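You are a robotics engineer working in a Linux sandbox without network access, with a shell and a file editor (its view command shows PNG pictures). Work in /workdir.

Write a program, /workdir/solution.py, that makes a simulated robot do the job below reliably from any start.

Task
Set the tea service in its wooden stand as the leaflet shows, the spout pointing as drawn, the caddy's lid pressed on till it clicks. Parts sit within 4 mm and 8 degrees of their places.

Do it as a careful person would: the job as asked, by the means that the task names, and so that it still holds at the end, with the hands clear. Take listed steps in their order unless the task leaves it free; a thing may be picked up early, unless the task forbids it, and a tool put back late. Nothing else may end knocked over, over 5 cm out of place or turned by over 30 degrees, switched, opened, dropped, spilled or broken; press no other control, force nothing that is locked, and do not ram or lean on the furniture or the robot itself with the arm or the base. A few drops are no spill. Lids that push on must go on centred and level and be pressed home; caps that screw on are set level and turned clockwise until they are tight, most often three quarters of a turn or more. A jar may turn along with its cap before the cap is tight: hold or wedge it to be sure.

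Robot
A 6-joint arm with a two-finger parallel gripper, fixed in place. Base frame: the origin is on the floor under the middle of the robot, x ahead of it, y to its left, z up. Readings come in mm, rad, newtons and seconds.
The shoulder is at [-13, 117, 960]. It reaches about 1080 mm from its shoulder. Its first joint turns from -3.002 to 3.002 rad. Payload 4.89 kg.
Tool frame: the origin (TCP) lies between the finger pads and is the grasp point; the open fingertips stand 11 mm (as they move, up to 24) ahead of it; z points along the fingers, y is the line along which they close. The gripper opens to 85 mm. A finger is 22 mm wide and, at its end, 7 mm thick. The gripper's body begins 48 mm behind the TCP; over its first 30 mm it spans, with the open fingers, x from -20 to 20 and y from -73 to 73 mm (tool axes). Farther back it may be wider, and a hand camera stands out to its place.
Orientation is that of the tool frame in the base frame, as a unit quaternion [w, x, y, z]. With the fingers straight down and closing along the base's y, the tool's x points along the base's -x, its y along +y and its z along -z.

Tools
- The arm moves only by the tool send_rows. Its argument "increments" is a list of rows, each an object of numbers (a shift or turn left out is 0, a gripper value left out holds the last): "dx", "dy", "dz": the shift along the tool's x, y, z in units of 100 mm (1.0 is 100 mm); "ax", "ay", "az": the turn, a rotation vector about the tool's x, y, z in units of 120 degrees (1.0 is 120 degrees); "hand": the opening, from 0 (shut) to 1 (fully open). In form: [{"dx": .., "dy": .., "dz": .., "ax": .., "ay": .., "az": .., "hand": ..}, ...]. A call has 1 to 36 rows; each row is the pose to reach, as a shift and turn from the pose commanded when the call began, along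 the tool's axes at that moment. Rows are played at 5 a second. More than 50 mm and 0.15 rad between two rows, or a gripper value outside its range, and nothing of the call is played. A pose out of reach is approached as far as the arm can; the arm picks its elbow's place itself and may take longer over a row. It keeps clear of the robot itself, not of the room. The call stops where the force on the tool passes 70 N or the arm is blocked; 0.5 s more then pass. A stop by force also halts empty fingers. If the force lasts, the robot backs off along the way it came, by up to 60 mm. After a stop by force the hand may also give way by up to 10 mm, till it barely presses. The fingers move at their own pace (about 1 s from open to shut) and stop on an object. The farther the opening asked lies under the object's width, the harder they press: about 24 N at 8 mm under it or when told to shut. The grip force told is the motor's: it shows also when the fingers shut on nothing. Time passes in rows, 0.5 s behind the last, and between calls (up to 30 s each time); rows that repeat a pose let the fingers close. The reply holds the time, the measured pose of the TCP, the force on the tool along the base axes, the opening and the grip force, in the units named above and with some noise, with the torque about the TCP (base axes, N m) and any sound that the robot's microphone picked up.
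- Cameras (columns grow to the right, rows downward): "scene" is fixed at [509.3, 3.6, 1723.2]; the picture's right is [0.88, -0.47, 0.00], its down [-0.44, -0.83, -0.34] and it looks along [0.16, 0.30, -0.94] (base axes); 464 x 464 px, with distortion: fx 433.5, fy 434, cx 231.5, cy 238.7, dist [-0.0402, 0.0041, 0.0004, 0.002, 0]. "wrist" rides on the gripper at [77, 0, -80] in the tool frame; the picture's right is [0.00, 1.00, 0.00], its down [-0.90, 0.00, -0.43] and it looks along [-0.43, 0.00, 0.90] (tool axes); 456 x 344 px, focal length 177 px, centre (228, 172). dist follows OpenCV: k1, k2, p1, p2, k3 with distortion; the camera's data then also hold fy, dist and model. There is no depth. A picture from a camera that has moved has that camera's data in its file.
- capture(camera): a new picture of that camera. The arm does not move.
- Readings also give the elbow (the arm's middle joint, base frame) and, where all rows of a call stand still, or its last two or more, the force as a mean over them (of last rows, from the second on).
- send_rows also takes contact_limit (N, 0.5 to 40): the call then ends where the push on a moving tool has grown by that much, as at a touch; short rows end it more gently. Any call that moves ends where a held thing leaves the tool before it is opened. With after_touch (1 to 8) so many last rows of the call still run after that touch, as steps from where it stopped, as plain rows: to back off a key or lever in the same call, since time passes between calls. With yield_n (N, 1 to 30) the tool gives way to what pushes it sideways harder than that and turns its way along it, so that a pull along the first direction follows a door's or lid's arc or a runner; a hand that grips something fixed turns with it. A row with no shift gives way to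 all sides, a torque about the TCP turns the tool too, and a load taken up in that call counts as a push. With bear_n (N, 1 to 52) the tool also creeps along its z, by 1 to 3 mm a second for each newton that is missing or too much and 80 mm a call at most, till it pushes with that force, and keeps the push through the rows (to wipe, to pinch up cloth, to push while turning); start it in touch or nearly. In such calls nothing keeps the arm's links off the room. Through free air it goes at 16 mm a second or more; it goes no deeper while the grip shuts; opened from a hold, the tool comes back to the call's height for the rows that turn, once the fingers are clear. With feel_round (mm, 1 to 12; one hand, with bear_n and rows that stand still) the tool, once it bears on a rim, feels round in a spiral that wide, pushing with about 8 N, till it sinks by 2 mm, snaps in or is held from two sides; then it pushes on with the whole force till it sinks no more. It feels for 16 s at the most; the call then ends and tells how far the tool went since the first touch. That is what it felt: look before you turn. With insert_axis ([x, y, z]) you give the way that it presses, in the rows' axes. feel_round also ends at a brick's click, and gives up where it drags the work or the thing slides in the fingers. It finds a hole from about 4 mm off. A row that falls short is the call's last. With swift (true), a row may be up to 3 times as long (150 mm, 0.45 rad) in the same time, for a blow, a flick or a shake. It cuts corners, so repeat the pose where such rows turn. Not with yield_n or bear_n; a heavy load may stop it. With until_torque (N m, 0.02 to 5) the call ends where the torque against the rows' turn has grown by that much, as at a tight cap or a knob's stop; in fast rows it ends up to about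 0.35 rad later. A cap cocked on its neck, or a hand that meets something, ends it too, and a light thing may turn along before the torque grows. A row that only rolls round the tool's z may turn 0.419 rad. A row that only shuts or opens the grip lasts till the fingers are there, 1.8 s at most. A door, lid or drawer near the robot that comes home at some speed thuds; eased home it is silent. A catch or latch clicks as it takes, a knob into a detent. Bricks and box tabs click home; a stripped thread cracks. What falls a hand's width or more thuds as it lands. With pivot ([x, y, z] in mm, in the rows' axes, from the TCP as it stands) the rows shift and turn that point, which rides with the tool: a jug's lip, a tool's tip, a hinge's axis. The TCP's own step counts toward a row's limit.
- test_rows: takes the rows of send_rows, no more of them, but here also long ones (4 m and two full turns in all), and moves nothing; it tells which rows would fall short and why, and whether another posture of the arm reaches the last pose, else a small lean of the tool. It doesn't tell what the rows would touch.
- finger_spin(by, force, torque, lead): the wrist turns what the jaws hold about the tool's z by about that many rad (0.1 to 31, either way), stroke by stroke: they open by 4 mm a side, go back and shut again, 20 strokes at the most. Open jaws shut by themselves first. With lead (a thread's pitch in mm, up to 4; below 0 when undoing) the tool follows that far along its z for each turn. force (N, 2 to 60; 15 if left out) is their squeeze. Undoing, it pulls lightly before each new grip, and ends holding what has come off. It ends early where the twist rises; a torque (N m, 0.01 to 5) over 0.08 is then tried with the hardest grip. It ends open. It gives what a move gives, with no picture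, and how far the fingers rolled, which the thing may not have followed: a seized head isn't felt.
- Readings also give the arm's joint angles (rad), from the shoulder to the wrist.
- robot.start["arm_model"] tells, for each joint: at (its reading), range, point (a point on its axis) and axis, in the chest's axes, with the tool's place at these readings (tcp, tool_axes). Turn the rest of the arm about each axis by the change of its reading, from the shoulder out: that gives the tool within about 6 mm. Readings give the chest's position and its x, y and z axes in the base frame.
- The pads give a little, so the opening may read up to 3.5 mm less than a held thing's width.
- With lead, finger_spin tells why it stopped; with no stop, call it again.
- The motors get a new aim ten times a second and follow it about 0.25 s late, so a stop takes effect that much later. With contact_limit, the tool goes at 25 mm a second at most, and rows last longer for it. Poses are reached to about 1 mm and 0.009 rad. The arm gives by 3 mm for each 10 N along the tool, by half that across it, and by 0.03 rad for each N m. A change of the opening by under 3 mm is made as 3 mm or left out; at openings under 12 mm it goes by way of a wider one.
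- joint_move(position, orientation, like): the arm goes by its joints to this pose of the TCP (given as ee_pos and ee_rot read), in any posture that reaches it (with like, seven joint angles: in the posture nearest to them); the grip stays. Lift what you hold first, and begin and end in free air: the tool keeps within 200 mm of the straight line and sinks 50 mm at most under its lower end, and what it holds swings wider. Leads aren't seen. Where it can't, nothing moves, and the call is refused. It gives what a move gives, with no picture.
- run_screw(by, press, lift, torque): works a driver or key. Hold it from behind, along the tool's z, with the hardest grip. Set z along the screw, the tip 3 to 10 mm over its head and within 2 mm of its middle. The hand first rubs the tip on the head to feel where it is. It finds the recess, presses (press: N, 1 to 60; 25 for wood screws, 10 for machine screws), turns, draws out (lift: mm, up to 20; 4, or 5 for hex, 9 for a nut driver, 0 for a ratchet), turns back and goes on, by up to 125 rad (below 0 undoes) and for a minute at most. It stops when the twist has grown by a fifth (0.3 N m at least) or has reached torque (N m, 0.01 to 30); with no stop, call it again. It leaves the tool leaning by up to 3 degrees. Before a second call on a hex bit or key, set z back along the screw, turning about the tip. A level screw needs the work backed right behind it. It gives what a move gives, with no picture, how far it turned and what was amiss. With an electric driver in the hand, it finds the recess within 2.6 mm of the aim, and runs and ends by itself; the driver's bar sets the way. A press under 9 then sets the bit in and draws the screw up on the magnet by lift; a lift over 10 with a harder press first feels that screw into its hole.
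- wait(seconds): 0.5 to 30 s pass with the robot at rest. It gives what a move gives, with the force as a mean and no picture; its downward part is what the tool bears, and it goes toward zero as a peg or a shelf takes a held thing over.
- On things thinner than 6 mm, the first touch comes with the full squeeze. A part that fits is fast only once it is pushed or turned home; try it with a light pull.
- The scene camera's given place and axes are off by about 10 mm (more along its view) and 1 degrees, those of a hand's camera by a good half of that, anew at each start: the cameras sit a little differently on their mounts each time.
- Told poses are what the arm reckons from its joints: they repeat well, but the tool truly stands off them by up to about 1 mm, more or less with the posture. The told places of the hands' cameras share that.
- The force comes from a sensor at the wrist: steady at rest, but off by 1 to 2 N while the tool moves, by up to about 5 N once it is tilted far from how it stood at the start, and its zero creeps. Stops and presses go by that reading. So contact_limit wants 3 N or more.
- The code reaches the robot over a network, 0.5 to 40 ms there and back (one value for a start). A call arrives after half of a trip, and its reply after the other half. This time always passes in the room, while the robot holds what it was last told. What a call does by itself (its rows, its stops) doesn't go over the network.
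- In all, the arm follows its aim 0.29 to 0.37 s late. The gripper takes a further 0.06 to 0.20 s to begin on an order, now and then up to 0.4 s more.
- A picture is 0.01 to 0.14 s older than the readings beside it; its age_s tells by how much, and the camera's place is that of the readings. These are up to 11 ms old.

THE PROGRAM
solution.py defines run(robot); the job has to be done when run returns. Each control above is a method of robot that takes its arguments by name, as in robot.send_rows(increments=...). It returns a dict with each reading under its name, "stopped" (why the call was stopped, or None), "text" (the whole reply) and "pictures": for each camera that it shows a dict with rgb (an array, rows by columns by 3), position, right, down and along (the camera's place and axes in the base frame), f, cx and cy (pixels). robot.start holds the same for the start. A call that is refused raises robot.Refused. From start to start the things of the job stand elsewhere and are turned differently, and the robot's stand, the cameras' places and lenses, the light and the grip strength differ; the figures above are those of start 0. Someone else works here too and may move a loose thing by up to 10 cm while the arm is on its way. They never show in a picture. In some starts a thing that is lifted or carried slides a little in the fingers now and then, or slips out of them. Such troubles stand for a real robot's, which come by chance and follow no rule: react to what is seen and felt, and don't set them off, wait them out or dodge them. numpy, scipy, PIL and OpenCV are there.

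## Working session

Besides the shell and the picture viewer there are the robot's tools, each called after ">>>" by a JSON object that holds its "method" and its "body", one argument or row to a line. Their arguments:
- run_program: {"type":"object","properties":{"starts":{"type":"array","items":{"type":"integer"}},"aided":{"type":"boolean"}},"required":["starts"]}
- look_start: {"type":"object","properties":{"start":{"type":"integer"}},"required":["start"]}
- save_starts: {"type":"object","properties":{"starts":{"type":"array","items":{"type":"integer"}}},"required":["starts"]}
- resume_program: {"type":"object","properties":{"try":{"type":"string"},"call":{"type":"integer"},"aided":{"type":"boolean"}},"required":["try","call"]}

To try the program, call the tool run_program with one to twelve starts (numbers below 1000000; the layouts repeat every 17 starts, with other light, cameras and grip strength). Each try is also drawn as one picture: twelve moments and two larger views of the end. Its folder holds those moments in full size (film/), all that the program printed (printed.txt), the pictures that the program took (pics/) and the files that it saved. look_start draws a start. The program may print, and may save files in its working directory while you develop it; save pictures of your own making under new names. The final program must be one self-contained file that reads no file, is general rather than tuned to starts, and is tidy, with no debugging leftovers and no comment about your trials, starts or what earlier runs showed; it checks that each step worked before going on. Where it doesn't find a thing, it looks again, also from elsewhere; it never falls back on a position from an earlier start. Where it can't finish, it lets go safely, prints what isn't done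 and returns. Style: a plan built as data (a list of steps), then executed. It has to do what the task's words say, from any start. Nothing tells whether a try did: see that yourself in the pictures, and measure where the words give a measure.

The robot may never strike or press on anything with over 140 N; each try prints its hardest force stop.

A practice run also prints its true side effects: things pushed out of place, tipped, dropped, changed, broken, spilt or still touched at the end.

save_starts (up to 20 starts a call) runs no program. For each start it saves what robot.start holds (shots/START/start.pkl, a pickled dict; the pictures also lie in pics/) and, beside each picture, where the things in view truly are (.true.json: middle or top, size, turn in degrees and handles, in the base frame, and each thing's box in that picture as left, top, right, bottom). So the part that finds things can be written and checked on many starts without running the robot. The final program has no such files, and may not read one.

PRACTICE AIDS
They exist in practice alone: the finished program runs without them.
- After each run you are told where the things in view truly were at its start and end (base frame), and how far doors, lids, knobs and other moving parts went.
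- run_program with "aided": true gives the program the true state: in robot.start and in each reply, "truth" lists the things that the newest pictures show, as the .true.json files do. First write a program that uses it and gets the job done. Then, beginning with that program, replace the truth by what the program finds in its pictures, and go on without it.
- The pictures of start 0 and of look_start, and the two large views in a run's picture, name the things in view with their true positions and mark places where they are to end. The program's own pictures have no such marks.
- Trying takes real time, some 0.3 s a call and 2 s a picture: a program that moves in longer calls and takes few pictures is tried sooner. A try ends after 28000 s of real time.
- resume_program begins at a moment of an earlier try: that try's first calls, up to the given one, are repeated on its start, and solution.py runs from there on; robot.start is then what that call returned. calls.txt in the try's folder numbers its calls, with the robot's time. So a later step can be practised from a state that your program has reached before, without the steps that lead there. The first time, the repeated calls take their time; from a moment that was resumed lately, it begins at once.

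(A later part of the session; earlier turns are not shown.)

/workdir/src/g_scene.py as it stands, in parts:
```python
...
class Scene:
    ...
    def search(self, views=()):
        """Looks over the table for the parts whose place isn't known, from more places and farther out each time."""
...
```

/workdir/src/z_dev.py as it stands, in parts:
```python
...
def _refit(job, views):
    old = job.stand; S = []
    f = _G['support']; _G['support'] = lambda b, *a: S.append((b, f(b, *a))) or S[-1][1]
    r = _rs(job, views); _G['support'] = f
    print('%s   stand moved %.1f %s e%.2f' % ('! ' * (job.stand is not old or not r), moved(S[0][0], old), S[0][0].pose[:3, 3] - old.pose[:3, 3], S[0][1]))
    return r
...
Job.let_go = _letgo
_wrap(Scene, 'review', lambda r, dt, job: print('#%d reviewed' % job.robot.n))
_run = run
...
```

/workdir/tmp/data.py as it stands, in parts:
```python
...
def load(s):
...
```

```bash
cd /workdir && cat > tmp/lg.py <<'EOF'
# compact story of a run: python tmp/lg.py <dir> [max lines] [from call]
import sys,re
L=[l.rstrip() for l in open(f'/workdir/runs/{sys.argv[1]}/printed.txt') if l.strip()]
mx=int(sys.argv[2]) if len(sys.argv)>2 else 60; lo=int(sys.argv[3]) if len(sys.argv)>3 else 0
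seen={}; out=[]; n=0; hot=0
for l in L:
    m=re.search(r'#(\d+)',l); n=int(m.group(1)) if m else n
    if n<lo or 'reviewed' in l or l.startswith('   stand moved') or 'was stopped on its way (PRACTICE' in l: continue
    note=l.startswith('!') and 'snap' not in l and 'missing []' not in l or not l.startswith(('#',' ','!')) or 'False' in l
    if note: hot=6
    if not hot or 'missing []' in l or 'let go' in l and 'gap 0.' in l: continue
    hot-=1
    k=re.sub(r'[-\d. ]+','',l)+str(re.findall(r'cup \d',l))
    seen[k]=seen.get(k,0)+1
    if seen[k]>3 and 'DROP' not in l and 'grasp' not in l and 'hand' not in l: continue
    l=re.sub(r' mount .*| F \[.*?\]|t\d+ measure|; the commanded.*?one| cpu [\d.]+','',l); out.append(re.sub(' +',' ',l)[:150])
print('\n'.join(out[:mx]))
EOF
for s in 120 121; do echo == $s; python tmp/lg.py 012_start$s 42; done
```

```text
== 120
! #49 {} at [634.7, 232.3, 803.4] gap 0.0 PRACTICE DROP
#69 teapot lid True at [635.1 232.8 757.5] tilt 2 c0.98 e0.75 err [ 0.1 0.8 -0.5] truetilt 0
 grasp pitch 0 pick lean 0 roll -7 str 510 crowd 1.3 | put lean 0 roll -2 cost 0.0
#76 in hand gap 16.1 moved [ 0.2 0. -0.2] turn [-0. -1.2 0. ] c0.39 e0.82 err [ 0. -0.2 -1.7] truetilt 0
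#78 let go off seat [-0.2 0.4 -3.2] gap 16.1
#84 teapot lid True at [832.8 316.1 820.6] tilt 3 c0.22 e0.70 err [-0.2 0.1 0.6] truetilt 0 SEAT [-0.8 -0.1 -1.6] yaw 0
! #94 {} at [829.1, 193.5, 850.8] gap 0.0 PRACTICE DROP
#114 pitcher False at [836.4 213.5 805.6] tilt 176 c0.70 e0.53 err [-6.6 -7.5 8.6] truetilt 54
#126 pitcher False at [836.4 213.6 806.3] tilt 176 c0.70 e0.53 err [-6.6 -7.4 9.3] truetilt 54
#138 pitcher False at [841.6 220.4 798.6] tilt 81 c0.79 e0.50 err [-1.4 -0.6 1.6] truetilt 54
pitcher: it is not to be seen
pitcher: it is not to be seen
pitcher: it is not to be seen
#286 caddy True at [850.1 65.5 774.9] tilt 0 c0.51 e0.79 err [ 0.1 0.5 -0.1] truetilt 0
 grasp pitch 0 pick lean 0 roll -8 str 686 crowd 1.5 | put lean 0 roll -29 cost 0.0
! #292 {} at [838.5, 146.4, 851.1] gap 0.0 PRACTICE DROP
#316 caddy True at [836.1 145.7 791.2] tilt 1 c0.40 e0.75 err [0.1 0.7 0.2] truetilt 0 SEAT [-0.4 0.2 0.4] yaw 0
#320 caddy lid True at [667.6 153.3 753.1] tilt 1 c0.95 e0.77 err [-0.4 0.3 0.1] truetilt 0
 grasp pitch 0 pick lean 0 roll -3 str 515 crowd 1.5 | put lean 0 roll 0 cost 0.7
! #326 {} at [802.7, 147.1, 868.9] gap 0.0 PRACTICE DROP
#346 caddy lid False at [870.7 131.9 752.5] tilt 175 c-0.13 e0.00 err [ 79.7 -27.1 -32.5] truetilt 180
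caddy lid: the arm was stopped on its way (out of reach)
#392 caddy lid False at [868.3 129.9 752.3] tilt 16 c-0.24 e0.71 err [ 77.3 -29.1 -32.7] truetilt 180
#404 caddy lid False at [869.9 127.5 752.5] tilt 8 c-0.48 e0.62 err [ 78.9 -31.5 -32.5] truetilt 180
caddy lid: it is not to be seen
! #455 search missing ['caddy lid']
caddy lid: it is not to be seen
! #494 search missing ['caddy lid']
caddy lid: it is not to be seen
! #533 search missing ['caddy lid']
#576 cup 1 True at [728.3 514.4 763.5] tilt 2 c0.84 e0.74 err [-0.7 0.4 0.5] truetilt 0
 grasp pitch 0 pick lean 0 roll 7 str 736 crowd 1.6 | put lean 0 roll 2 cost 0.0
#583 in hand gap 44.9 moved [ 0.1 -0. -0.6] turn [ 0.1 -0.4 0. ] c0.78 e0.79 err [-0.6 0.3 0.7] truetilt 0
#585 let go off seat [0.2 1.7 0.6] gap 44.9
#623 cup 1 True at [751.6 350.5 779.1] tilt 2 c0.89 e0.78 err [-0.4 0.5 0.1] truetilt 0 SEAT [-0.1 1.7 0.3] yaw 0
#659 cup 2 True at [601.8 500.2 763.2] tilt 1 c0.89 e0.76 err [-0.2 0.2 0.2] truetilt 0
 grasp pitch 0 pick lean 0 roll -2 str 629 crowd 1.6 | put lean 0 roll -18 cost 0.0
#666 in hand gap 45.1 moved [ 0.8 0. -0.8] turn [ 0. -0.4 0. ] c0.81 e0.78 err [-0.5 0.2 0.2] truetilt 0
#668 let go off seat [-0.7 -0.4 0.2] gap 45.1
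#682 cup 2 True at [749. 283.1 779.4] tilt 2 c0.90 e0.79 err [0. 0.1 0.4] truetilt 0 SEAT [-0.6 -0.8 0.6] yaw 0
! #711 {} at [700.7, 83.0, 833.8] gap 0.0 PRACTICE DROP
#735 cup 4 True at [684.7 52.3 765.7] tilt 86 c0.97 e0.77 err [-0.3 -0.7 0.7] truetilt 85
== 121
! #193 {} at [723.8, 292.9, 836.7] gap 0.0 PRACTICE DROP
#213 cup 2 True at [731.4 296. 779.1] tilt 3 c0.97 e0.71 err [-0.6 0. 0.1] truetilt 0 SEAT [ 0.6 -1.4 0.5] yaw 0
#217 cup 3 True at [557.9 424.8 762.6] tilt 2 c0.95 e0.70 err [-0.1 0.8 -0.4] truetilt 0
 grasp pitch 0 pick lean 0 roll -1 str 545 crowd 1.6 | put lean 0 roll -13 cost 0.0
! #223 {} at [650.9, 316.9, 822.0] gap 0.0 PRACTICE DROP
#243 cup 3 True at [662.8 283. 764.3] tilt 85 c0.96 e0.73 err [ 0.8 0. -0.7] truetilt 85
cup 3: no grip is free
#254 cup 3 True at [662.7 282.7 764.7] tilt 86 c0.95 e0.72 err [ 0.7 -0.3 -0.3] truetilt 85
cup 3: no grip is free
cup 3: no grip is free
#287 cup 4 True at [635.3 16.1 763.2] tilt 0 c0.91 e0.69 err [-0.7 0.1 0.2] truetilt 0
 grasp pitch 0 pick lean 0 roll -10 str 465 crowd 1.6 | put lean 0 roll -4 cost 0.0
#294 in hand gap 44.4 moved [ 0.5 0. -0.9] turn [ 0. -0.3 0. ] c0.85 e0.71 err [-0.8 -0.3 0.5] truetilt 0
#296 let go off seat [ 0.4 -0.7 0.6] gap 44.4
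#302 cup 4 True at [711.5 161.9 779.2] tilt 2 c0.96 e0.73 err [-0.5 -0.1 0.2] truetilt 0 SEAT [ 0.2 -0.7 0.6] yaw 0
Not done: cup 3
calls 408 pics 155 robot time 793.5
```

```bash
cd /workdir && for s in 122 128 133 135; do echo == $s; python tmp/lg.py 012_start$s 300 | grep -v -E '^ grasp|in hand|let go|SEAT|search missing' | cut -c1-125 | head -34; done
```

```text
== 122
! #49 {} at [744.0, 309.0, 870.8] gap 0.0 PRACTICE DROP
teapot lid: it is not to be seen
#108 teapot lid True at [755.3 270.4 789.7] tilt 3 c0.72 e0.76 err [-0.7 -0.6 -0.3] truetilt 0
! #114 {} at [786.8, 345.7, 873.7] gap 0.0 PRACTICE DROP
#162 pitcher True at [713.3 91.8 774.8] tilt 1 c0.89 e0.74 err [-0.7 -0.2 -0.2] truetilt 0
! #168 {} at [722.3, 108.7, 849.8] gap 0.0 PRACTICE DROP
#212 pitcher True at [721.6 107. 775.2] tilt 1 c0.89 e0.76 err [-1.4 -0. 0.2] truetilt 0
#295 strainer True at [599.5 294.4 758.5] tilt 1 c0.92 e0.71 err [-0.5 -0.6 0.5] truetilt 0
! #301 {} at [738.9, 257.7, 877.8] gap 0.0 PRACTICE DROP
strainer: it is not to be seen
#360 teapot lid False at [1069.9 382.1 757. ] tilt 20 c0.15 e0.48 err [282.9 36.1 -63. ] truetilt 0
strainer: it is not to be seen
strainer: it is not to be seen
#481 teapot lid False at [1069.2 382.2 757.6] tilt 20 c0.14 e0.50 err [282.2 36.2 -62.4] truetilt 0
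#517 caddy True at [794.8 27.5 774. ] tilt 0 c0.51 e0.78 err [-0.2 -0.5 -1. ] truetilt 0
#600 caddy lid True at [536.9 106.6 749.6] tilt 27 c0.91 e0.77 err [-0.1 -0.4 -0.4] truetilt 24
! #654 {'bear_n': 22} at [790.2, 174.9, 857.1] gap 0.0 None {'heard': 'snap'}
#728 cup 1 True at [560.3 576.4 762.5] tilt 0 c0.72 e0.77 err [-0.7 -0.6 -0.5] truetilt 0
cup 1: the arm was stopped on its way (out of reach)
#779 teapot lid True at [786.7 345.3 809.8] tilt 177 c0.80 e0.63 err [ -0.3 -0.7 -10.2] truetilt 0
cup 1: the arm was stopped on its way (out of reach)
#879 cup 2 True at [684.1 499.4 762.8] tilt 1 c0.89 e0.72 err [-0.9 -0.6 -0.2] truetilt 0
! #885 {} at [704.5, 313.4, 852.0] gap 0.0 PRACTICE DROP
#965 cup 3 True at [564.2 433.5 762.5] tilt 1 c0.93 e0.74 err [-0.8 -0.5 -0.5] truetilt 0
! #971 {} at [669.7, 292.8, 857.6] gap 0.0 PRACTICE DROP
cup 3: it is not to be seen
cup 3: it is not to be seen
cup 3: it is not to be seen
#1171 cup 4 True at [563.2 24.4 762.4] tilt 0 c0.96 e0.76 err [-0.8 -0.6 -0.6] truetilt 0
#1260 teapot False at [1052.8 357.8 772.1] tilt 33 c0.03 e0.45 err [264.8 11.8 -14.9] truetilt 0
! #1261 {} at [1005.7, 335.9, 1050.3] gap 84.8 None {'out of reach, approached as far as the arm can': 'row 5 (row 5: joint 3
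teapot: the arm was stopped on its way (out of reach)
teapot: it is not to be seen
#1347 teapot False at [989. 164.6 770.8] tilt 22 c0.19 e0.42 err [ 201. -181.4 -16.2] truetilt 0
== 128
! #30 {} at [778.4, 439.8, 801.2] gap 64.0 PRACTICE DROP
! #31 {} at [778.7, 439.5, 841.6] gap 0.0 stopped in row 4: the held thing left the tool
#50 teapot True at [779.5 438.2 771.7] tilt 1 c0.79 e0.79 err [0.5 0.2 0.7] truetilt 0
#72 teapot lid True at [551.6 155.8 758.7] tilt 1 c0.98 e0.79 err [ 0.6 -0.2 0.7] truetilt 0
! #154 {} at [769.6, 316.1, 876.2] gap 0.0 PRACTICE DROP
#166 caddy False at [769.2 316. 793.9] tilt 178 c0.07 e0.59 err [ 0.2 -0. 2.9] truetilt 0
#178 cup 1 True at [629.4 -34.4 764.1] tilt 0 c0.89 e0.77 err [ 0.4 -0.4 1.1] truetilt 0
! #184 {} at [804.9, 80.2, 838.2] gap 0.0 PRACTICE DROP
#196 caddy lid False at [827.4 328.5 753.2] tilt 180 c-0.53 e0.39 err [ 58.4 12.5 -71.8] truetilt 0
#208 cup 1 True at [805.8 94.8 796. ] tilt 0 c0.90 e0.78 err [ 0.8 -0.2 1. ] truetilt 0
! #233 {} at [825.9, 191.9, 878.4] gap 0.0 PRACTICE DROP
#245 caddy lid False at [828.5 327.9 753.2] tilt 175 c-0.57 e0.73 err [ 59.5 11.9 -71.8] truetilt 0
#257 cup 2 True at [827. 188.8 795.5] tilt 1 c0.88 e0.77 err [ 1. -0.2 0.5] truetilt 0
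! #282 {} at [515.5, 452.8, 795.5] gap 5.2 stopped in row 6: the held thing left the tool
cup 3: the arm was stopped on its way (stopped in row 6: the held thing left the tool)
#295 caddy lid False at [826.2 328. 753.2] tilt 178 c-0.43 e0.81 err [ 57.2 12. -71.8] truetilt 0
#307 cup 3 True at [513. 509.3 757. ] tilt 84 c0.92 e0.81 err [1. 0.3 1. ] truetilt 85
! #313 {} at [719.2, 352.7, 896.1] gap 0.0 PRACTICE DROP
#353 cup 3 True at [707.5 375.3 766. ] tilt 85 c0.84 e0.78 err [0.5 0.3 1. ] truetilt 85
! #378 {} at [853.4, 484.2, 808.7] gap 0.0 PRACTICE DROP
#390 caddy lid True at [864.7 138.2 750.3] tilt 16 c-0.10 e0.81 err [ 95.7 -177.8 -74.7] truetilt 0
#402 cup 4 True at [898.8 488.1 757.4] tilt 86 c0.91 e0.76 err [0.8 0.1 1.4] truetilt 85
cup 4: no grip is free
#441 cup 4 True at [898.9 488.3 757.3] tilt 87 c0.90 e0.75 err [0.9 0.3 1.3] truetilt 85
cup 4: no grip is free
#452 caddy lid True at [864.3 137.8 750.4] tilt 16 c-0.09 e0.82 err [ 95.3 -178.2 -74.6] truetilt 0
#456 cup 4 True at [898.7 488.2 757.4] tilt 86 c0.90 e0.77 err [0.7 0.2 1.4] truetilt 85
cup 4: no grip is free
#524 caddy True at [769.3 316.1 804. ] tilt 179 c0.04 e0.78 err [ 0.3 0.1 13. ] truetilt 0
caddy: no grip is free
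#535 caddy lid True at [864.5 134.6 750.2] tilt 17 c-0.11 e0.81 err [ 95.5 -181.4 -74.8] truetilt 0
#539 caddy True at [769.3 316.2 804. ] tilt 179 c0.05 e0.80 err [ 0.3 0.2 13. ] truetilt 0
caddy: no grip is free
#586 caddy True at [769.3 316.1 804.3] tilt 179 c0.04 e0.80 err [ 0.3 0.1 13.3] truetilt 0
== 133
! #70 {} at [740.9, 294.4, 849.0] gap 0.0 PRACTICE DROP
#94 strainer True at [569.3 379.8 759.4] tilt 1 c0.87 e0.74 err [-0.7 -0.2 1.4] truetilt 0
! #100 {} at [740.1, 294.7, 877.6] gap 0.0 PRACTICE DROP
caddy: the arm was stopped on its way (out of reach)
#188 caddy True at [732.8 74.3 774.3] tilt 1 c0.51 e0.75 err [-0.2 0.3 -0.7] truetilt 0
! #194 {} at [740.4, 226.9, 849.6] gap 0.0 PRACTICE DROP
#222 caddy lid True at [574.2 163.1 752.4] tilt 2 c0.91 e0.78 err [-0.8 0.1 -0.6] truetilt 0
! #259 {} at [496.2, 550.1, 819.9] gap 0.0 PRACTICE DROP
#275 strainer False at [872.7 212.5 752.2] tilt 57 c0.18 e0.38 err [131.7 -82.5 -64.8] truetilt 0
#311 cup 1 True at [530.4 550.6 762.7] tilt 1 c0.82 e0.71 err [-0.6 -0.4 -0.3] truetilt 0
#370 cup 2 True at [573.2 568. 762.6] tilt 2 c0.85 e0.70 err [-0.8 0. -0.4] truetilt 0
! #376 {} at [637.5, 409.1, 856.6] gap 0.0 PRACTICE DROP
#392 strainer False at [788.9 281.9 762.5] tilt 56 c-0.05 e0.28 err [ 47.9 -13.1 -54.5] truetilt 0
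#404 cup 2 True at [656.5 365.9 791.2] tilt 80 c0.98 e0.75 err [-0.5 -0.1 0.2] truetilt 79
! #430 {} at [586.9, 391.5, 838.8] gap 0.0 PRACTICE DROP
#446 strainer False at [777.9 290.2 768.7] tilt 45 c0.10 e0.32 err [ 36.9 -4.8 -48.3] truetilt 0
#482 cup 3 True at [587.3 391.7 762.8] tilt 1 c0.90 e0.74 err [-0.7 -0.3 -0.2] truetilt 0
cup 3: the arm was stopped on its way (out of reach)
#599 cup 4 True at [583.5 82.1 762.2] tilt 0 c0.92 e0.70 err [-0.5 0.1 -0.8] truetilt 0
pitcher: it has moved
pitcher: it has moved
pitcher: it has moved
Not done: pitcher, strainer
calls 1028 pics 461 robot time 2029.3
== 135
! #49 {} at [658.2, 286.7, 816.4] gap 0.0 PRACTICE DROP
#61 cup 4 True at [559. 110. 756.3] tilt 85 c0.88 e0.75 err [-1. -0. 0.3] truetilt 85
#73 teapot lid True at [662. 286.9 757. ] tilt 2 c0.98 e0.76 err [ 0. -0.1 -1. ] truetilt 0
! #98 {} at [837.3, 286.4, 854.2] gap 53.6 PRACTICE DROP
pitcher: the arm was stopped on its way (out of reach)
pitcher: the arm was stopped on its way (out of reach)
pitcher: the arm was stopped on its way (out of reach)
! #112 {} at [836.7, 292.8, 861.1] gap 0.0 PRACTICE DROP
#124 cup 4 True at [558.7 109.9 756.7] tilt 85 c0.89 e0.78 err [-1.3 -0.1 0.7] truetilt 85
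pitcher: it is not to be seen
#167 cup 4 True at [558.9 109.8 756.2] tilt 85 c0.89 e0.76 err [-1.1 -0.2 0.2] truetilt 85
#195 pitcher False at [514.7 399.6 774.1] tilt 21 c-0.17 e0.28 err [-322.3 106.6 -23.9] truetilt 28
pitcher: it is not to be seen
pitcher: it is not to be seen
#360 caddy True at [680.9 138.1 774.2] tilt 0 c0.58 e0.81 err [-0.1 0.1 -0.8] truetilt 0
! #441 {} at [574.6, 548.1, 794.9] gap 0.0 PRACTICE DROP
#469 cup 1 True at [619. 552.3 762.6] tilt 1 c0.88 e0.77 err [-0. -0.7 -0.4] truetilt 0
! #494 {} at [702.2, 492.3, 835.0] gap 0.0 PRACTICE DROP
#518 cup 2 True at [700.2 494.9 762.9] tilt 0 c0.84 e0.77 err [-0.8 -0.1 -0.1] truetilt 0
! #524 {} at [722.4, 443.0, 856.4] gap 0.0 PRACTICE DROP
#548 cup 2 True at [688.9 456.1 765.3] tilt 86 c0.91 e0.78 err [-1.1 0.1 0.3] truetilt 85
cup 4: no grip is free
! #607 {} at [752.8, 219.5, 832.6] gap 0.0 PRACTICE DROP
! #662 {} at [684.2, 348.7, 829.8] gap 0.0 PRACTICE DROP
#682 strainer True at [684.2 348.8 758.8] tilt 1 c0.89 e0.75 err [-0.8 -0.2 0.8] truetilt 0
The tea service is set.
calls 703 pics 287 robot time 1381.9
```

```bash
cd /workdir && cat > tmp/calls.py <<'EOF'
import pickle,sys,numpy as np
L=pickle.load(open(f'/workdir/runs/{sys.argv[1]}/log.pkl','rb'))
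for i in range(int(sys.argv[2]),int(sys.argv[3])+1):
    k,kw,r=L[i-1]
    if k=='capture': print(i,'capture',[(t['name'][:9],t['centre'],t['tilt']) for t in r.get('truth',[]) if len(sys.argv)>4 and sys.argv[4] in t['name']]); continue
    print(i,len(kw['increments']),{a:b for a,b in kw.items() if a!='increments'},r['ee_pos'],'F',r['contact_force'],'gap',r['finger_gap'],'grip',r['grip_force'],(r['stopped'] or '')[:50],[ (a,str(b)[:260]) for a,b in r.items() if a.startswith('out of')])
EOF
python tmp/calls.py 012_start128 277 283 cup; grep -B2 -A3 "pitch 36" runs/010_start9/printed.txt | cut -c1-150; python tmp/calls.py 010_start9 194 200; grep -h -B1 "grasp pitch [3-9]" runs/0{09,10,11,12}*/printed.txt | grep -A1 "measure cup" | grep -v '^--' | paste - - | sed -E 's/.*at (\[[^]]*\]) tilt ([0-9]+).*(grasp.*crowd [0-9.]+).*/\1 \2 \3/'
```

```text
277 23 {} [460.8, 474.9, 815.0] F [-2.1, -2.6, 1.3] gap 58.4 grip 0.0  []
278 capture [('small tea', [854.0, 525.0, 763.0], 0), ('small tea', [509.0, 471.0, 756.0], 87), ('small tea', [847.0, 175.0, 779.0], 0), ('small tea', [843.0, 108.0, 779.0], 0)]
279 11 {'contact_limit': 6} [484.9, 472.5, 765.8] F [-1.6, -2.2, 1.5] gap 58.4 grip 0.1  []
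280 1 {} [484.8, 472.5, 765.9] F [-1.3, -2.3, 1.8] gap 45.6 grip 34.8  []
281 1 {} [484.8, 472.5, 765.9] F [-1.7, -2.4, 1.6] gap 45.6 grip 34.7  []
282 32 {} [515.5, 452.8, 795.5] F [-0.8, -2.1, 1.1] gap 5.2 grip 32.8 stopped in row 6: the held thing left the tool; th []
283 4 {} [497.2, 451.7, 837.0] F [-1.3, -1.5, -0.2] gap 5.2 grip 32.5  []
#189 t390 measure cup 2 True at [846.9 174.3 779.4] tilt 5 c0.92 e0.69 err [-0.1  0.3  0.4] truetilt 0 SEAT [-0.8 -0.4  0.8] yaw -0
#193 t397 measure cup 3 True at [508.6 470.6 756.8] tilt 87 c0.89 e0.77 err [-0.4 -0.4  0.8] truetilt 87 
   grasp pitch 36 pick lean 51 roll -141 str 439 crowd 1.6 | put lean 36 roll -124 cost 2.2 cpu 2.3
#200   in hand gap 45.6 moved [-0.2 -0.   1.2] turn [ 0.   1.6 -1. ] c0.89 e0.81 err [-0.2 -0.9  1.5] truetilt 0
   stand moved 0.8 [-0.1  0.7  0. ] e0.69
#202   let go off seat [ 0.2 -0.2  1.6] gap 45.6
194 22 {} [483.3, 470.9, 821.0] F [-0.7, -0.7, 0.9] gap 58.8 grip 0.1  []
195 capture []
196 12 {'contact_limit': 6} [483.5, 470.7, 765.9] F [-0.9, -0.6, 0.9] gap 58.8 grip 0.0  []
197 1 {} [483.4, 470.7, 766.0] F [-0.7, -0.5, 1.1] gap 45.6 grip 42.9  []
198 1 {} [483.5, 470.7, 766.0] F [-0.8, -0.5, 1.3] gap 45.6 grip 42.8  []
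199 30 {} [854.3, 236.2, 834.0] F [-0.5, 0.0, 1.4] gap 45.6 grip 42.4  []
200 capture []
[508.  501.3 756.9] 86 grasp pitch 36 pick lean 50 roll -149 str 448 crowd 1.6
[481.8  11.7 759.1] 27 grasp pitch 36 pick lean 11 roll -13 str 346 crowd 1.6
[507.9 608.9 756.1] 85 grasp pitch 48 pick lean 37 roll 41 str 561 crowd 1.7
[456.9 592.9 756.4] 85 grasp pitch 48 pick lean 37 roll 46 str 522 crowd 1.7
[559.8 572.5 756.8] 86 grasp pitch 48 pick lean 38 roll 41 str 540 crowd 1.8
[559.7 109.9 757.1] 84 grasp pitch 60 pick lean 27 roll -1 str 302 crowd 2.6
[564.5 228.5 756.6] 85 grasp pitch 48 pick lean 37 roll 5 str 307 crowd 1.7
[508.6 470.6 756.8] 87 grasp pitch 36 pick lean 51 roll -141 str 439 crowd 1.6
[509.  471.  756.3] 88 grasp pitch 36 pick lean 52 roll -145 str 452 crowd 1.6
[456.9 593.8 755.5] 87 grasp pitch 48 pick lean 39 roll 46 str 529 crowd 1.7
[684.7  52.3 765.7] 86 grasp pitch 36 pick lean 50 roll 88 str 432 crowd 1.6
[507.9 501.5 755.6] 87 grasp pitch 48 pick lean 40 roll -145 str 450 crowd 1.8
[510.  471.1 757.2] 88 grasp pitch 36 pick lean 52 roll -144 str 452 crowd 1.6
[513.  509.3 757. ] 84 grasp pitch 48 pick lean 38 roll 156 str 697 crowd 4.5
[457.5 593.6 755.7] 89 grasp pitch 48 pick lean 41 roll 46 str 531 crowd 1.9
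[656.5 365.9 791.2] 80 grasp pitch 60 pick lean 21 roll -65 str 515 crowd 2.5
[558.6 572.6 756. ] 87 grasp pitch 48 pick lean 39 roll 39 str 552 crowd 1.7
[688.9 456.1 765.3] 86 grasp pitch 48 pick lean 39 roll 17 str 516 crowd 3.4
[559.1 109.8 756.1] 85 grasp pitch 60 pick lean 30 roll -1 str 305 crowd 16.7
```

```bash
cd /workdir; ls; ls src tmp | head -100; wc -l src/*.py
```

```text
pics
runs
shots
solution.py
src
start0
tmp
src:
a_geometry.py
b_shapes.py
c_vision.py
d_search.py
e_arm.py
f_planning.py
g_scene.py
h_job.py
z_dev.py

tmp:
R0.pkl
R1.pkl
base.py
build.py
c1.py
cache
calls.py
chk.py
collect.py
colors.npy
data.py
dev.py
ed.py
g1.py
g10.py
g2.py
g3.py
g4.py
g5.py
g6.py
g6s.py
g7.py
g7s.py
g8.py
g9.py
g9s.py
hd.py
l.png
lg.py
m0.png
m1.png
m2.png
mkhand.py
mont.py
o0
o1
o1.txt
r0.pkl
r1.pkl
r2.py
rect.py
replay.py
t1.py
t2.py
t3.py
t4.py
t5.py
t6.py
t7.py
t8.py
t9.py
v.png
  104 src/a_geometry.py
  205 src/b_shapes.py
  220 src/c_vision.py
  289 src/d_search.py
  128 src/e_arm.py
  140 src/f_planning.py
  158 src/g_scene.py
  240 src/h_job.py
   78 src/z_dev.py
 1562 total
```

```bash
cd /workdir; cat src/a_geometry.py src/b_shapes.py
```

```text
"""Sets the tea service in its wooden stand, in the order of the leaflet.

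The hand camera is calibrated on the stand.  Every part is then found by fitting its
shape to several pictures, gripped, measured again in the hand, lowered into its place
by feel and checked there.  Lengths are in mm, poses are 4 x 4 matrices in the base frame.
"""
import copy
from collections import namedtuple
from functools import lru_cache

import cv2
import numpy as np
from scipy import ndimage
from scipy.spatial.transform import Rotation

UP = np.array([0.0, 0.0, 1.0])


# ------------------------------------------------------------------ poses

def unit(v):
    v = np.asarray(v, float)
    return v / np.maximum(np.linalg.norm(v, axis=-1, keepdims=True), 1e-12)


def turn(vector):
    """The rotation matrix of a rotation vector."""
    return cv2.Rodrigues(np.asarray(vector, float))[0]


def turn_vector(matrix):
    return Rotation.from_matrix(matrix).as_rotvec()


def about_z(degrees):
    return turn(UP * np.radians(degrees))


def heading(degrees):
    return about_z(degrees)[:, 0]


def bearing(v):
    return float(np.degrees(np.arctan2(v[1], v[0])))


def wrap(degrees):
    return (degrees + 180.0) % 360.0 - 180.0


def tipped(degrees, toward):
    """The rotation that tips the vertical toward a bearing."""
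    return turn(heading(toward + 90) * np.radians(degrees))


def angle_between(a, b):
    return float(np.degrees(np.arccos(np.clip(np.dot(a, b), -1, 1))))


def pose(place=(0, 0, 0), axes=None):
    result = np.eye(4)
    result[:3, 3] = place
    if axes is not None:
        result[:3, :3] = axes
    return result


def inverse(p):
    return pose(-p[:3, :3].T @ p[:3, 3], p[:3, :3].T)


def carry(p, points):
    """Points given in the frame p, in the frame that p is given in."""
    return np.asarray(points, float) @ p[:3, :3].T + p[:3, 3]


def shifted(p, by):
    return pose(p[:3, 3] + by, p[:3, :3])


def tilt_of(p):
    return angle_between(p[:3, 2], UP)


def levelled(p):
    """The pose p stood upright by the shortest turn."""
    return pose(p[:3, 3], tipped(-tilt_of(p), bearing(p[:3, 2])) @ p[:3, :3])


def middle_of(body):
    return carry(body.pose, body.shape.middle)


def moved(body, before):
    """About how far a body's rim has gone from an earlier pose."""
    turning = np.linalg.norm(turn_vector(body.pose[:3, :3] @ before.pose[:3, :3].T))
    return np.linalg.norm(middle_of(body) - middle_of(before)) + 0.6 * turning * body.shape.span


def circle(count):
    a = (np.arange(count) + 0.5) * 2 * np.pi / count
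    return np.stack([np.cos(a), np.sin(a), np.zeros(count)], 1)


# ------------------------------------------------------------------ shapes

(NOTHING, GLAZE, RIM, WHITE, CLAY, HOLLOW, LACQUER, TEA, GOLD, GILT, STEEL, SHEEN, MESH,
 WALNUT, POCKET, FELT, BOARD) = range(17)

Edges = namedtuple("Edges", "points across before beyond")


class Solid:
    """A turned part.  Its profile runs from the foot's middle up the outside and down
    the inside, as (radius, height, material of the next face); tubes are lines of
    (x, height, radius) for a spout or a handle."""

    def __init__(self, profile, tubes=()):
        rows = np.array(profile, float)
        self.r, self.z = rows[:, 0], rows[:, 1]
        self.radius, self.height = self.r.max(), self.z.max()
        self.middle = UP * self.height / 2
        dr, dz = np.diff(self.r), np.diff(self.z)
        self.normals = unit(np.stack([dz, -dr], 1))
        self.rise = np.where(dz == 0, 0.01, dz)
        self.slope = dr / self.rise
        beads, runs = [np.zeros((0, 3))], [np.zeros((0, 3))]
        for tube in map(np.array, tubes):
            for a, b in zip(tube[:-1], tube[1:]):
                beads.append(np.linspace(a, b, int(np.linalg.norm(b - a) / 2.5) + 2)[1:])
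                runs.append(np.tile(unit([b[0] - a[0], 0, b[1] - a[1]]), (len(beads[-1]), 1)))
        beads, self.bead_runs = np.vstack(beads), np.vstack(runs)
        self.beads = np.stack([beads[:, 0], 0 * beads[:, 0], beads[:, 1]], 1)
        self.bead_radii = beads[:, 2]
        self.materials = np.concatenate([rows[:-1, 2], [rows[1, 2]] * len(beads), [NOTHING]]).astype(int)
        self.span = max(np.hypot(self.r, self.z - self.height / 2).max(),
                        (np.linalg.norm(self.beads - self.middle, axis=1) + self.bead_radii).max(initial=0))
        self.outside = np.vstack([rows[:self.z.argmax() + 1, :2], [0, self.height]])
        rings = [circle(20) * r + UP * z for r, z in self.outside if r > 0]
        self.skin = np.vstack(rings + [self.beads + d * self.bead_radii[:, None] for d in (UP, -UP)])

    def cast(self, eye, rays):
        """How far unit rays from the eye go, and the material that they meet."""
        at_eye = self.r[:-1] + self.slope * (eye[2] - self.z[:-1])
        grow = rays[:, 2:] * self.slope
        a = (rays[:, :2] ** 2).sum(1, keepdims=True) - grow ** 2
        b = (rays[:, :2] @ eye[:2])[:, None] - grow * at_eye
        with np.errstate(all="ignore"):
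            root = np.sqrt(b * b - a * (eye[:2] @ eye[:2] - at_eye ** 2))
            both = np.stack([(-b - root) / a, (-b + root) / a])
            share = (eye[2] + both * rays[:, 2:] - self.z[:-1]) / self.rise
            depth = np.where((share >= 0) & (share <= 1) & (both > 0), both, np.inf).min(0)
            if len(self.beads):
                offset = self.beads - eye
                along = rays @ offset.T
                half = np.sqrt(along ** 2 - (offset ** 2).sum(1) + self.bead_radii ** 2)
                depth = np.hstack([depth, np.where(half > 0, along - half, np.inf)])
        nearest = depth.min(1)
        return nearest, self.materials[np.where(np.isfinite(nearest), depth.argmin(1), -1)]

    def lines(self, eye, spacing):
        """Points of rings and outlines, with their directions and outward normals."""
        for i in np.flatnonzero(self.r[1:-1] > 0) + 1:
            ring = circle(int(np.clip(2 * np.pi * self.r[i] / spacing, 8, 64)))
            n = unit(self.normals[i - 1] + self.normals[i])
            yield ring * self.r[i] + UP * self.z[i], ring[:, [1, 0, 2]] * [-1, 1, 0], ring * n[0] + UP * n[1]
        away, toward = np.hypot(eye[0], eye[1]), np.arctan2(eye[1], eye[0])
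        for i, (nr, nz) in enumerate(self.normals):
            cosine = (nr * self.r[i] + nz * (self.z[i] - eye[2])) / (max(nr, 1e-9) * away + 1e-9)
            count = int(round(np.hypot(self.r[i + 1] - self.r[i], self.rise[i]) / spacing))
            if abs(cosine) < 1 and count:
                share = (np.arange(count)[:, None] + 0.5) / count
                for a in (toward - np.arccos(cosine), toward + np.arccos(cosine)):
                    out = np.array([np.cos(a), np.sin(a), 0])
                    run = out * (self.r[i + 1] - self.r[i]) + UP * self.rise[i]
                    yield (out * self.r[i] + UP * self.z[i] + share * run,
                           np.tile(run, (count, 1)), np.tile(out * nr + UP * nz, (count, 1)))
        if len(self.beads):
            out = unit(np.cross(self.bead_runs, self.beads - eye))
            for side in (out, -out):
                yield self.beads + side * self.bead_radii[:, None], self.bead_runs, side

    def distance(self, points):
        """How far points are from the part, taken as filled."""
        r, z = np.hypot(points[:, 0], points[:, 1]), points[:, 2]
        offset, run = np.column_stack([r, z])[:, None] - self.outside[:-1], np.diff(self.outside, axis=0)
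        share = np.clip((offset * run).sum(2) / ((run ** 2).sum(1) + 1e-9), 0, 1)
        result = np.linalg.norm(offset - share[..., None] * run, axis=2).min(1)
        result[r < np.interp(z, self.outside[:, 1], self.outside[:, 0], 0, 0)] *= -1
        for bead, radius in zip(self.beads[::2], self.bead_radii[::2]):
            result = np.minimum(result, np.linalg.norm(points - bead, axis=-1) - radius)
        return result


class Slab:
    """A flat block with round pockets (x, y, radius); its origin is the middle of its top."""

    def __init__(self, size, material, pockets=(), depth=0.0):
        self.size, self.material, self.depth = np.array(size, float), material, depth
        self.pockets = np.array(pockets, float).reshape(-1, 3)
        self.middle = -UP * self.size[2] / 2
        self.span = np.linalg.norm(self.size) / 2

    def cast(self, eye, rays):
        with np.errstate(all="ignore"):
            walls = np.stack([(self.middle + s * self.size / 2 - eye) / rays for s in (-1, 1)])
            enter, leave = walls.min(0).max(1), walls.max(0).min(1)
            hit = (enter < leave) & (enter > 0)
            depth, material = np.where(hit, enter, np.inf), np.where(hit, self.material, NOTHING)
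            to_top, to_floor = -eye[2] / rays[:, 2], (-self.depth - eye[2]) / rays[:, 2]
            level = (rays[:, :2] ** 2).sum(1)
            for x, y, radius in self.pockets:
                offset = np.array([x, y]) - eye[:2]
                along = rays[:, :2] @ offset / level
                half = np.sqrt(along ** 2 - (offset @ offset - radius ** 2) / level)
                inside = hit & (np.abs(to_top - along) < half)
                depth = np.where(inside, np.minimum(to_floor, along + half), depth)
                material = np.where(inside, np.where(to_floor < along + half, FELT, POCKET), material)
        return depth, material

    def lines(self, eye, spacing):
        corners = np.array([[1, 1, 0], [-1, 1, 0], [-1, -1, 0], [1, -1, 0]]) * self.size / 2
        for a, b in zip(corners, np.roll(corners, -1, 0)):
            points = np.linspace(a, b, int(np.linalg.norm(b - a) / spacing / 2) + 3)[1:-1]
            run, out = np.tile(b - a, (len(points), 1)), np.tile(unit(a + b), (len(points), 1))
            yield points, run, unit(out + UP)
            if len(self.pockets):
                yield points - UP * self.size[2], run, out
        for x, y, radius in self.pockets:
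            ring = circle(int(np.clip(2 * np.pi * radius / spacing, 8, 40)))
            for drop in (0, self.depth):
                yield ring * radius + [x, y, -drop], ring[:, [1, 0, 2]] * [-1, 1, 0], unit(UP - ring)

    def distance(self, points):
        return (np.abs(points - self.middle) - self.size / 2).max(-1)


def visible_edges(shape, eye, pixel):
    """The edges of a shape that show from the eye, a pixel being so many mm wide there."""
    points, runs, normals = map(np.vstack, zip(*shape.lines(eye, 2.5 * pixel)))
    sight = points + 0.2 * normals - eye
    seen = shape.cast(eye, unit(sight))[0] > np.linalg.norm(sight, axis=1) - 0.05
    points, runs = points[seen], runs[seen]
    across = unit(np.cross(runs, points - eye))
    offsets = np.array([-0.25, 0.25, -1.2, 1.2])[:, None, None] * pixel
    depth, material = shape.cast(eye, unit(points + offsets * across - eye).reshape(-1, 3))
    depth, material = np.minimum(depth, 1e4).reshape(4, -1), material.reshape(4, -1)
    keep = (material[0] != material[1]) | (np.abs(depth[0] - depth[1]) > 8)
    flip = depth[0] > depth[1]
    across[flip] *= -1
    before = np.where(flip, material[3], material[2])
    beyond = np.where(flip, material[2], material[3])
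    return Edges(points[keep], across[keep], before[keep], beyond[keep])


POCKETS = {"teapot": (-66, 33, 37), "pitcher": (36, 36, 27.9), "caddy": (103.1, 36, 24),
           "cup 1": (-102, -50, 22.5), "cup 2": (-34, -50, 22.5),
           "cup 3": (34, -50, 22.5), "cup 4": (102, -50, 22.5)}
STAND = Slab((280, 170, 32), WALNUT, list(POCKETS.values()), depth=16)
TRAY = Slab((600, 310, 9), BOARD)

SHAPES = {
    "teapot": Solid([(0, 0, CLAY), (31, 0, CLAY), (34.8, 4.5, CLAY), (35.7, 30, CLAY), (33.8, 37.5, CLAY),
                     (24.8, 52.6, CLAY), (22, 53, HOLLOW), (32, 29, HOLLOW), (31, 4, HOLLOW), (0, 4, HOLLOW)],
                    [[(-35, 28, 6.8), (-44, 32, 6), (-50.5, 37.5, 5.3), (-56, 49, 4)],
                     [(33, 44.5, 3.2), (47, 47, 3.2), (52.5, 44.5, 3.2), (55, 37, 3.2), (53, 29.5, 3.2),
                      (48, 26, 3.2), (35, 24.5, 3.2)]]),
    "teapot lid": Solid([(0, 0, CLAY), (21.2, 0, CLAY), (21.2, 7.3, CLAY), (26.6, 7.3, CLAY), (26.7, 10.8, CLAY),
                         (9, 16.4, CLAY), (4.5, 16.5, CLAY), (4.5, 20, CLAY), (8, 20.5, CLAY), (7.7, 28, CLAY),
                         (0, 29, CLAY)]),
    "pitcher": Solid([(0, 0, GLAZE), (23, 0, GLAZE), (25.9, 3.5, GLAZE), (27.3, 62.2, RIM), (24.4, 62.2, WHITE),
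                      (23, 4, WHITE), (0, 4, WHITE)]),
    "strainer": Solid([(0, 0, STEEL), (14.8, 0, STEEL), (22.7, 20, STEEL), (28.7, 20, STEEL), (29, 29.3, SHEEN),
                       (26, 29.5, STEEL), (19.5, 20, MESH), (13.2, 2.5, SHEEN), (0, 2.5, SHEEN)]),
    "caddy": Solid([(0, 0, LACQUER), (22.6, 0, LACQUER), (22.8, 62, LACQUER), (19.6, 62, HOLLOW), (20, 49.5, TEA),
                    (0, 49.5, TEA)]),
    "caddy lid": Solid([(0, 0, GOLD), (19.3, 0, GOLD), (19.5, 6, GOLD), (23, 6, GOLD), (23, 18, GILT),
                        (0, 18.2, GILT)]),
    "cup": Solid([(0, 0, GLAZE), (17.3, 0, GLAZE), (19.9, 3.8, GLAZE), (22.7, 38, RIM), (20.5, 38.2, WHITE),
                  (17.5, 4, WHITE), (0, 4, WHITE)]),
}


def fingertip(gap):
    """How far the fingertips stand ahead of the TCP at an opening."""
    return 57.15 * np.sqrt(1 - ((gap / 2 - 5.3) / 57.15) ** 2) - 32.4


def hand_boxes(gap):
    """The hand as boxes (low corner, high corner) in the tool frame: first the fingers'
    pads, backs and links, then the palm, the camera, its counterpart and the wrist."""
    inner, tip = gap / 2, fingertip(gap)
    boxes = []
    for low, high in [((-11, inner, tip - 37.5), (11, inner + 7, tip)),
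                      ((-8, inner + 7, tip - 45), (8, inner + 13.5, tip - 6)),
                      ((-19, inner - 2, tip - 60), (19, inner + 31, tip - 43)),
                      ((-19, 10, -90), (19, min(inner + 45, 73), tip - 60))]:
        boxes += [(low, high), ((low[0], -high[1], low[2]), (high[0], -low[1], high[2]))]
    return np.array(boxes + [((-20, -40, -98), (20, 40, -48)), ((58, -15, -112), (98, 15, -79)),
                             ((-54, -17, -118), (-30, 17, -79)), ((-38, -38, -240), (38, 38, -98))], float)


def box_points(low, high, spacing):
    """Points on the faces of a box."""
    grid = np.stack(np.meshgrid(*[np.linspace(a, b, int((b - a) / spacing) + 2) for a, b in zip(low, high)]), -1)
    points = grid.reshape(-1, 3)
    return points[(np.isclose(points, low) | np.isclose(points, high)).any(1)]
```

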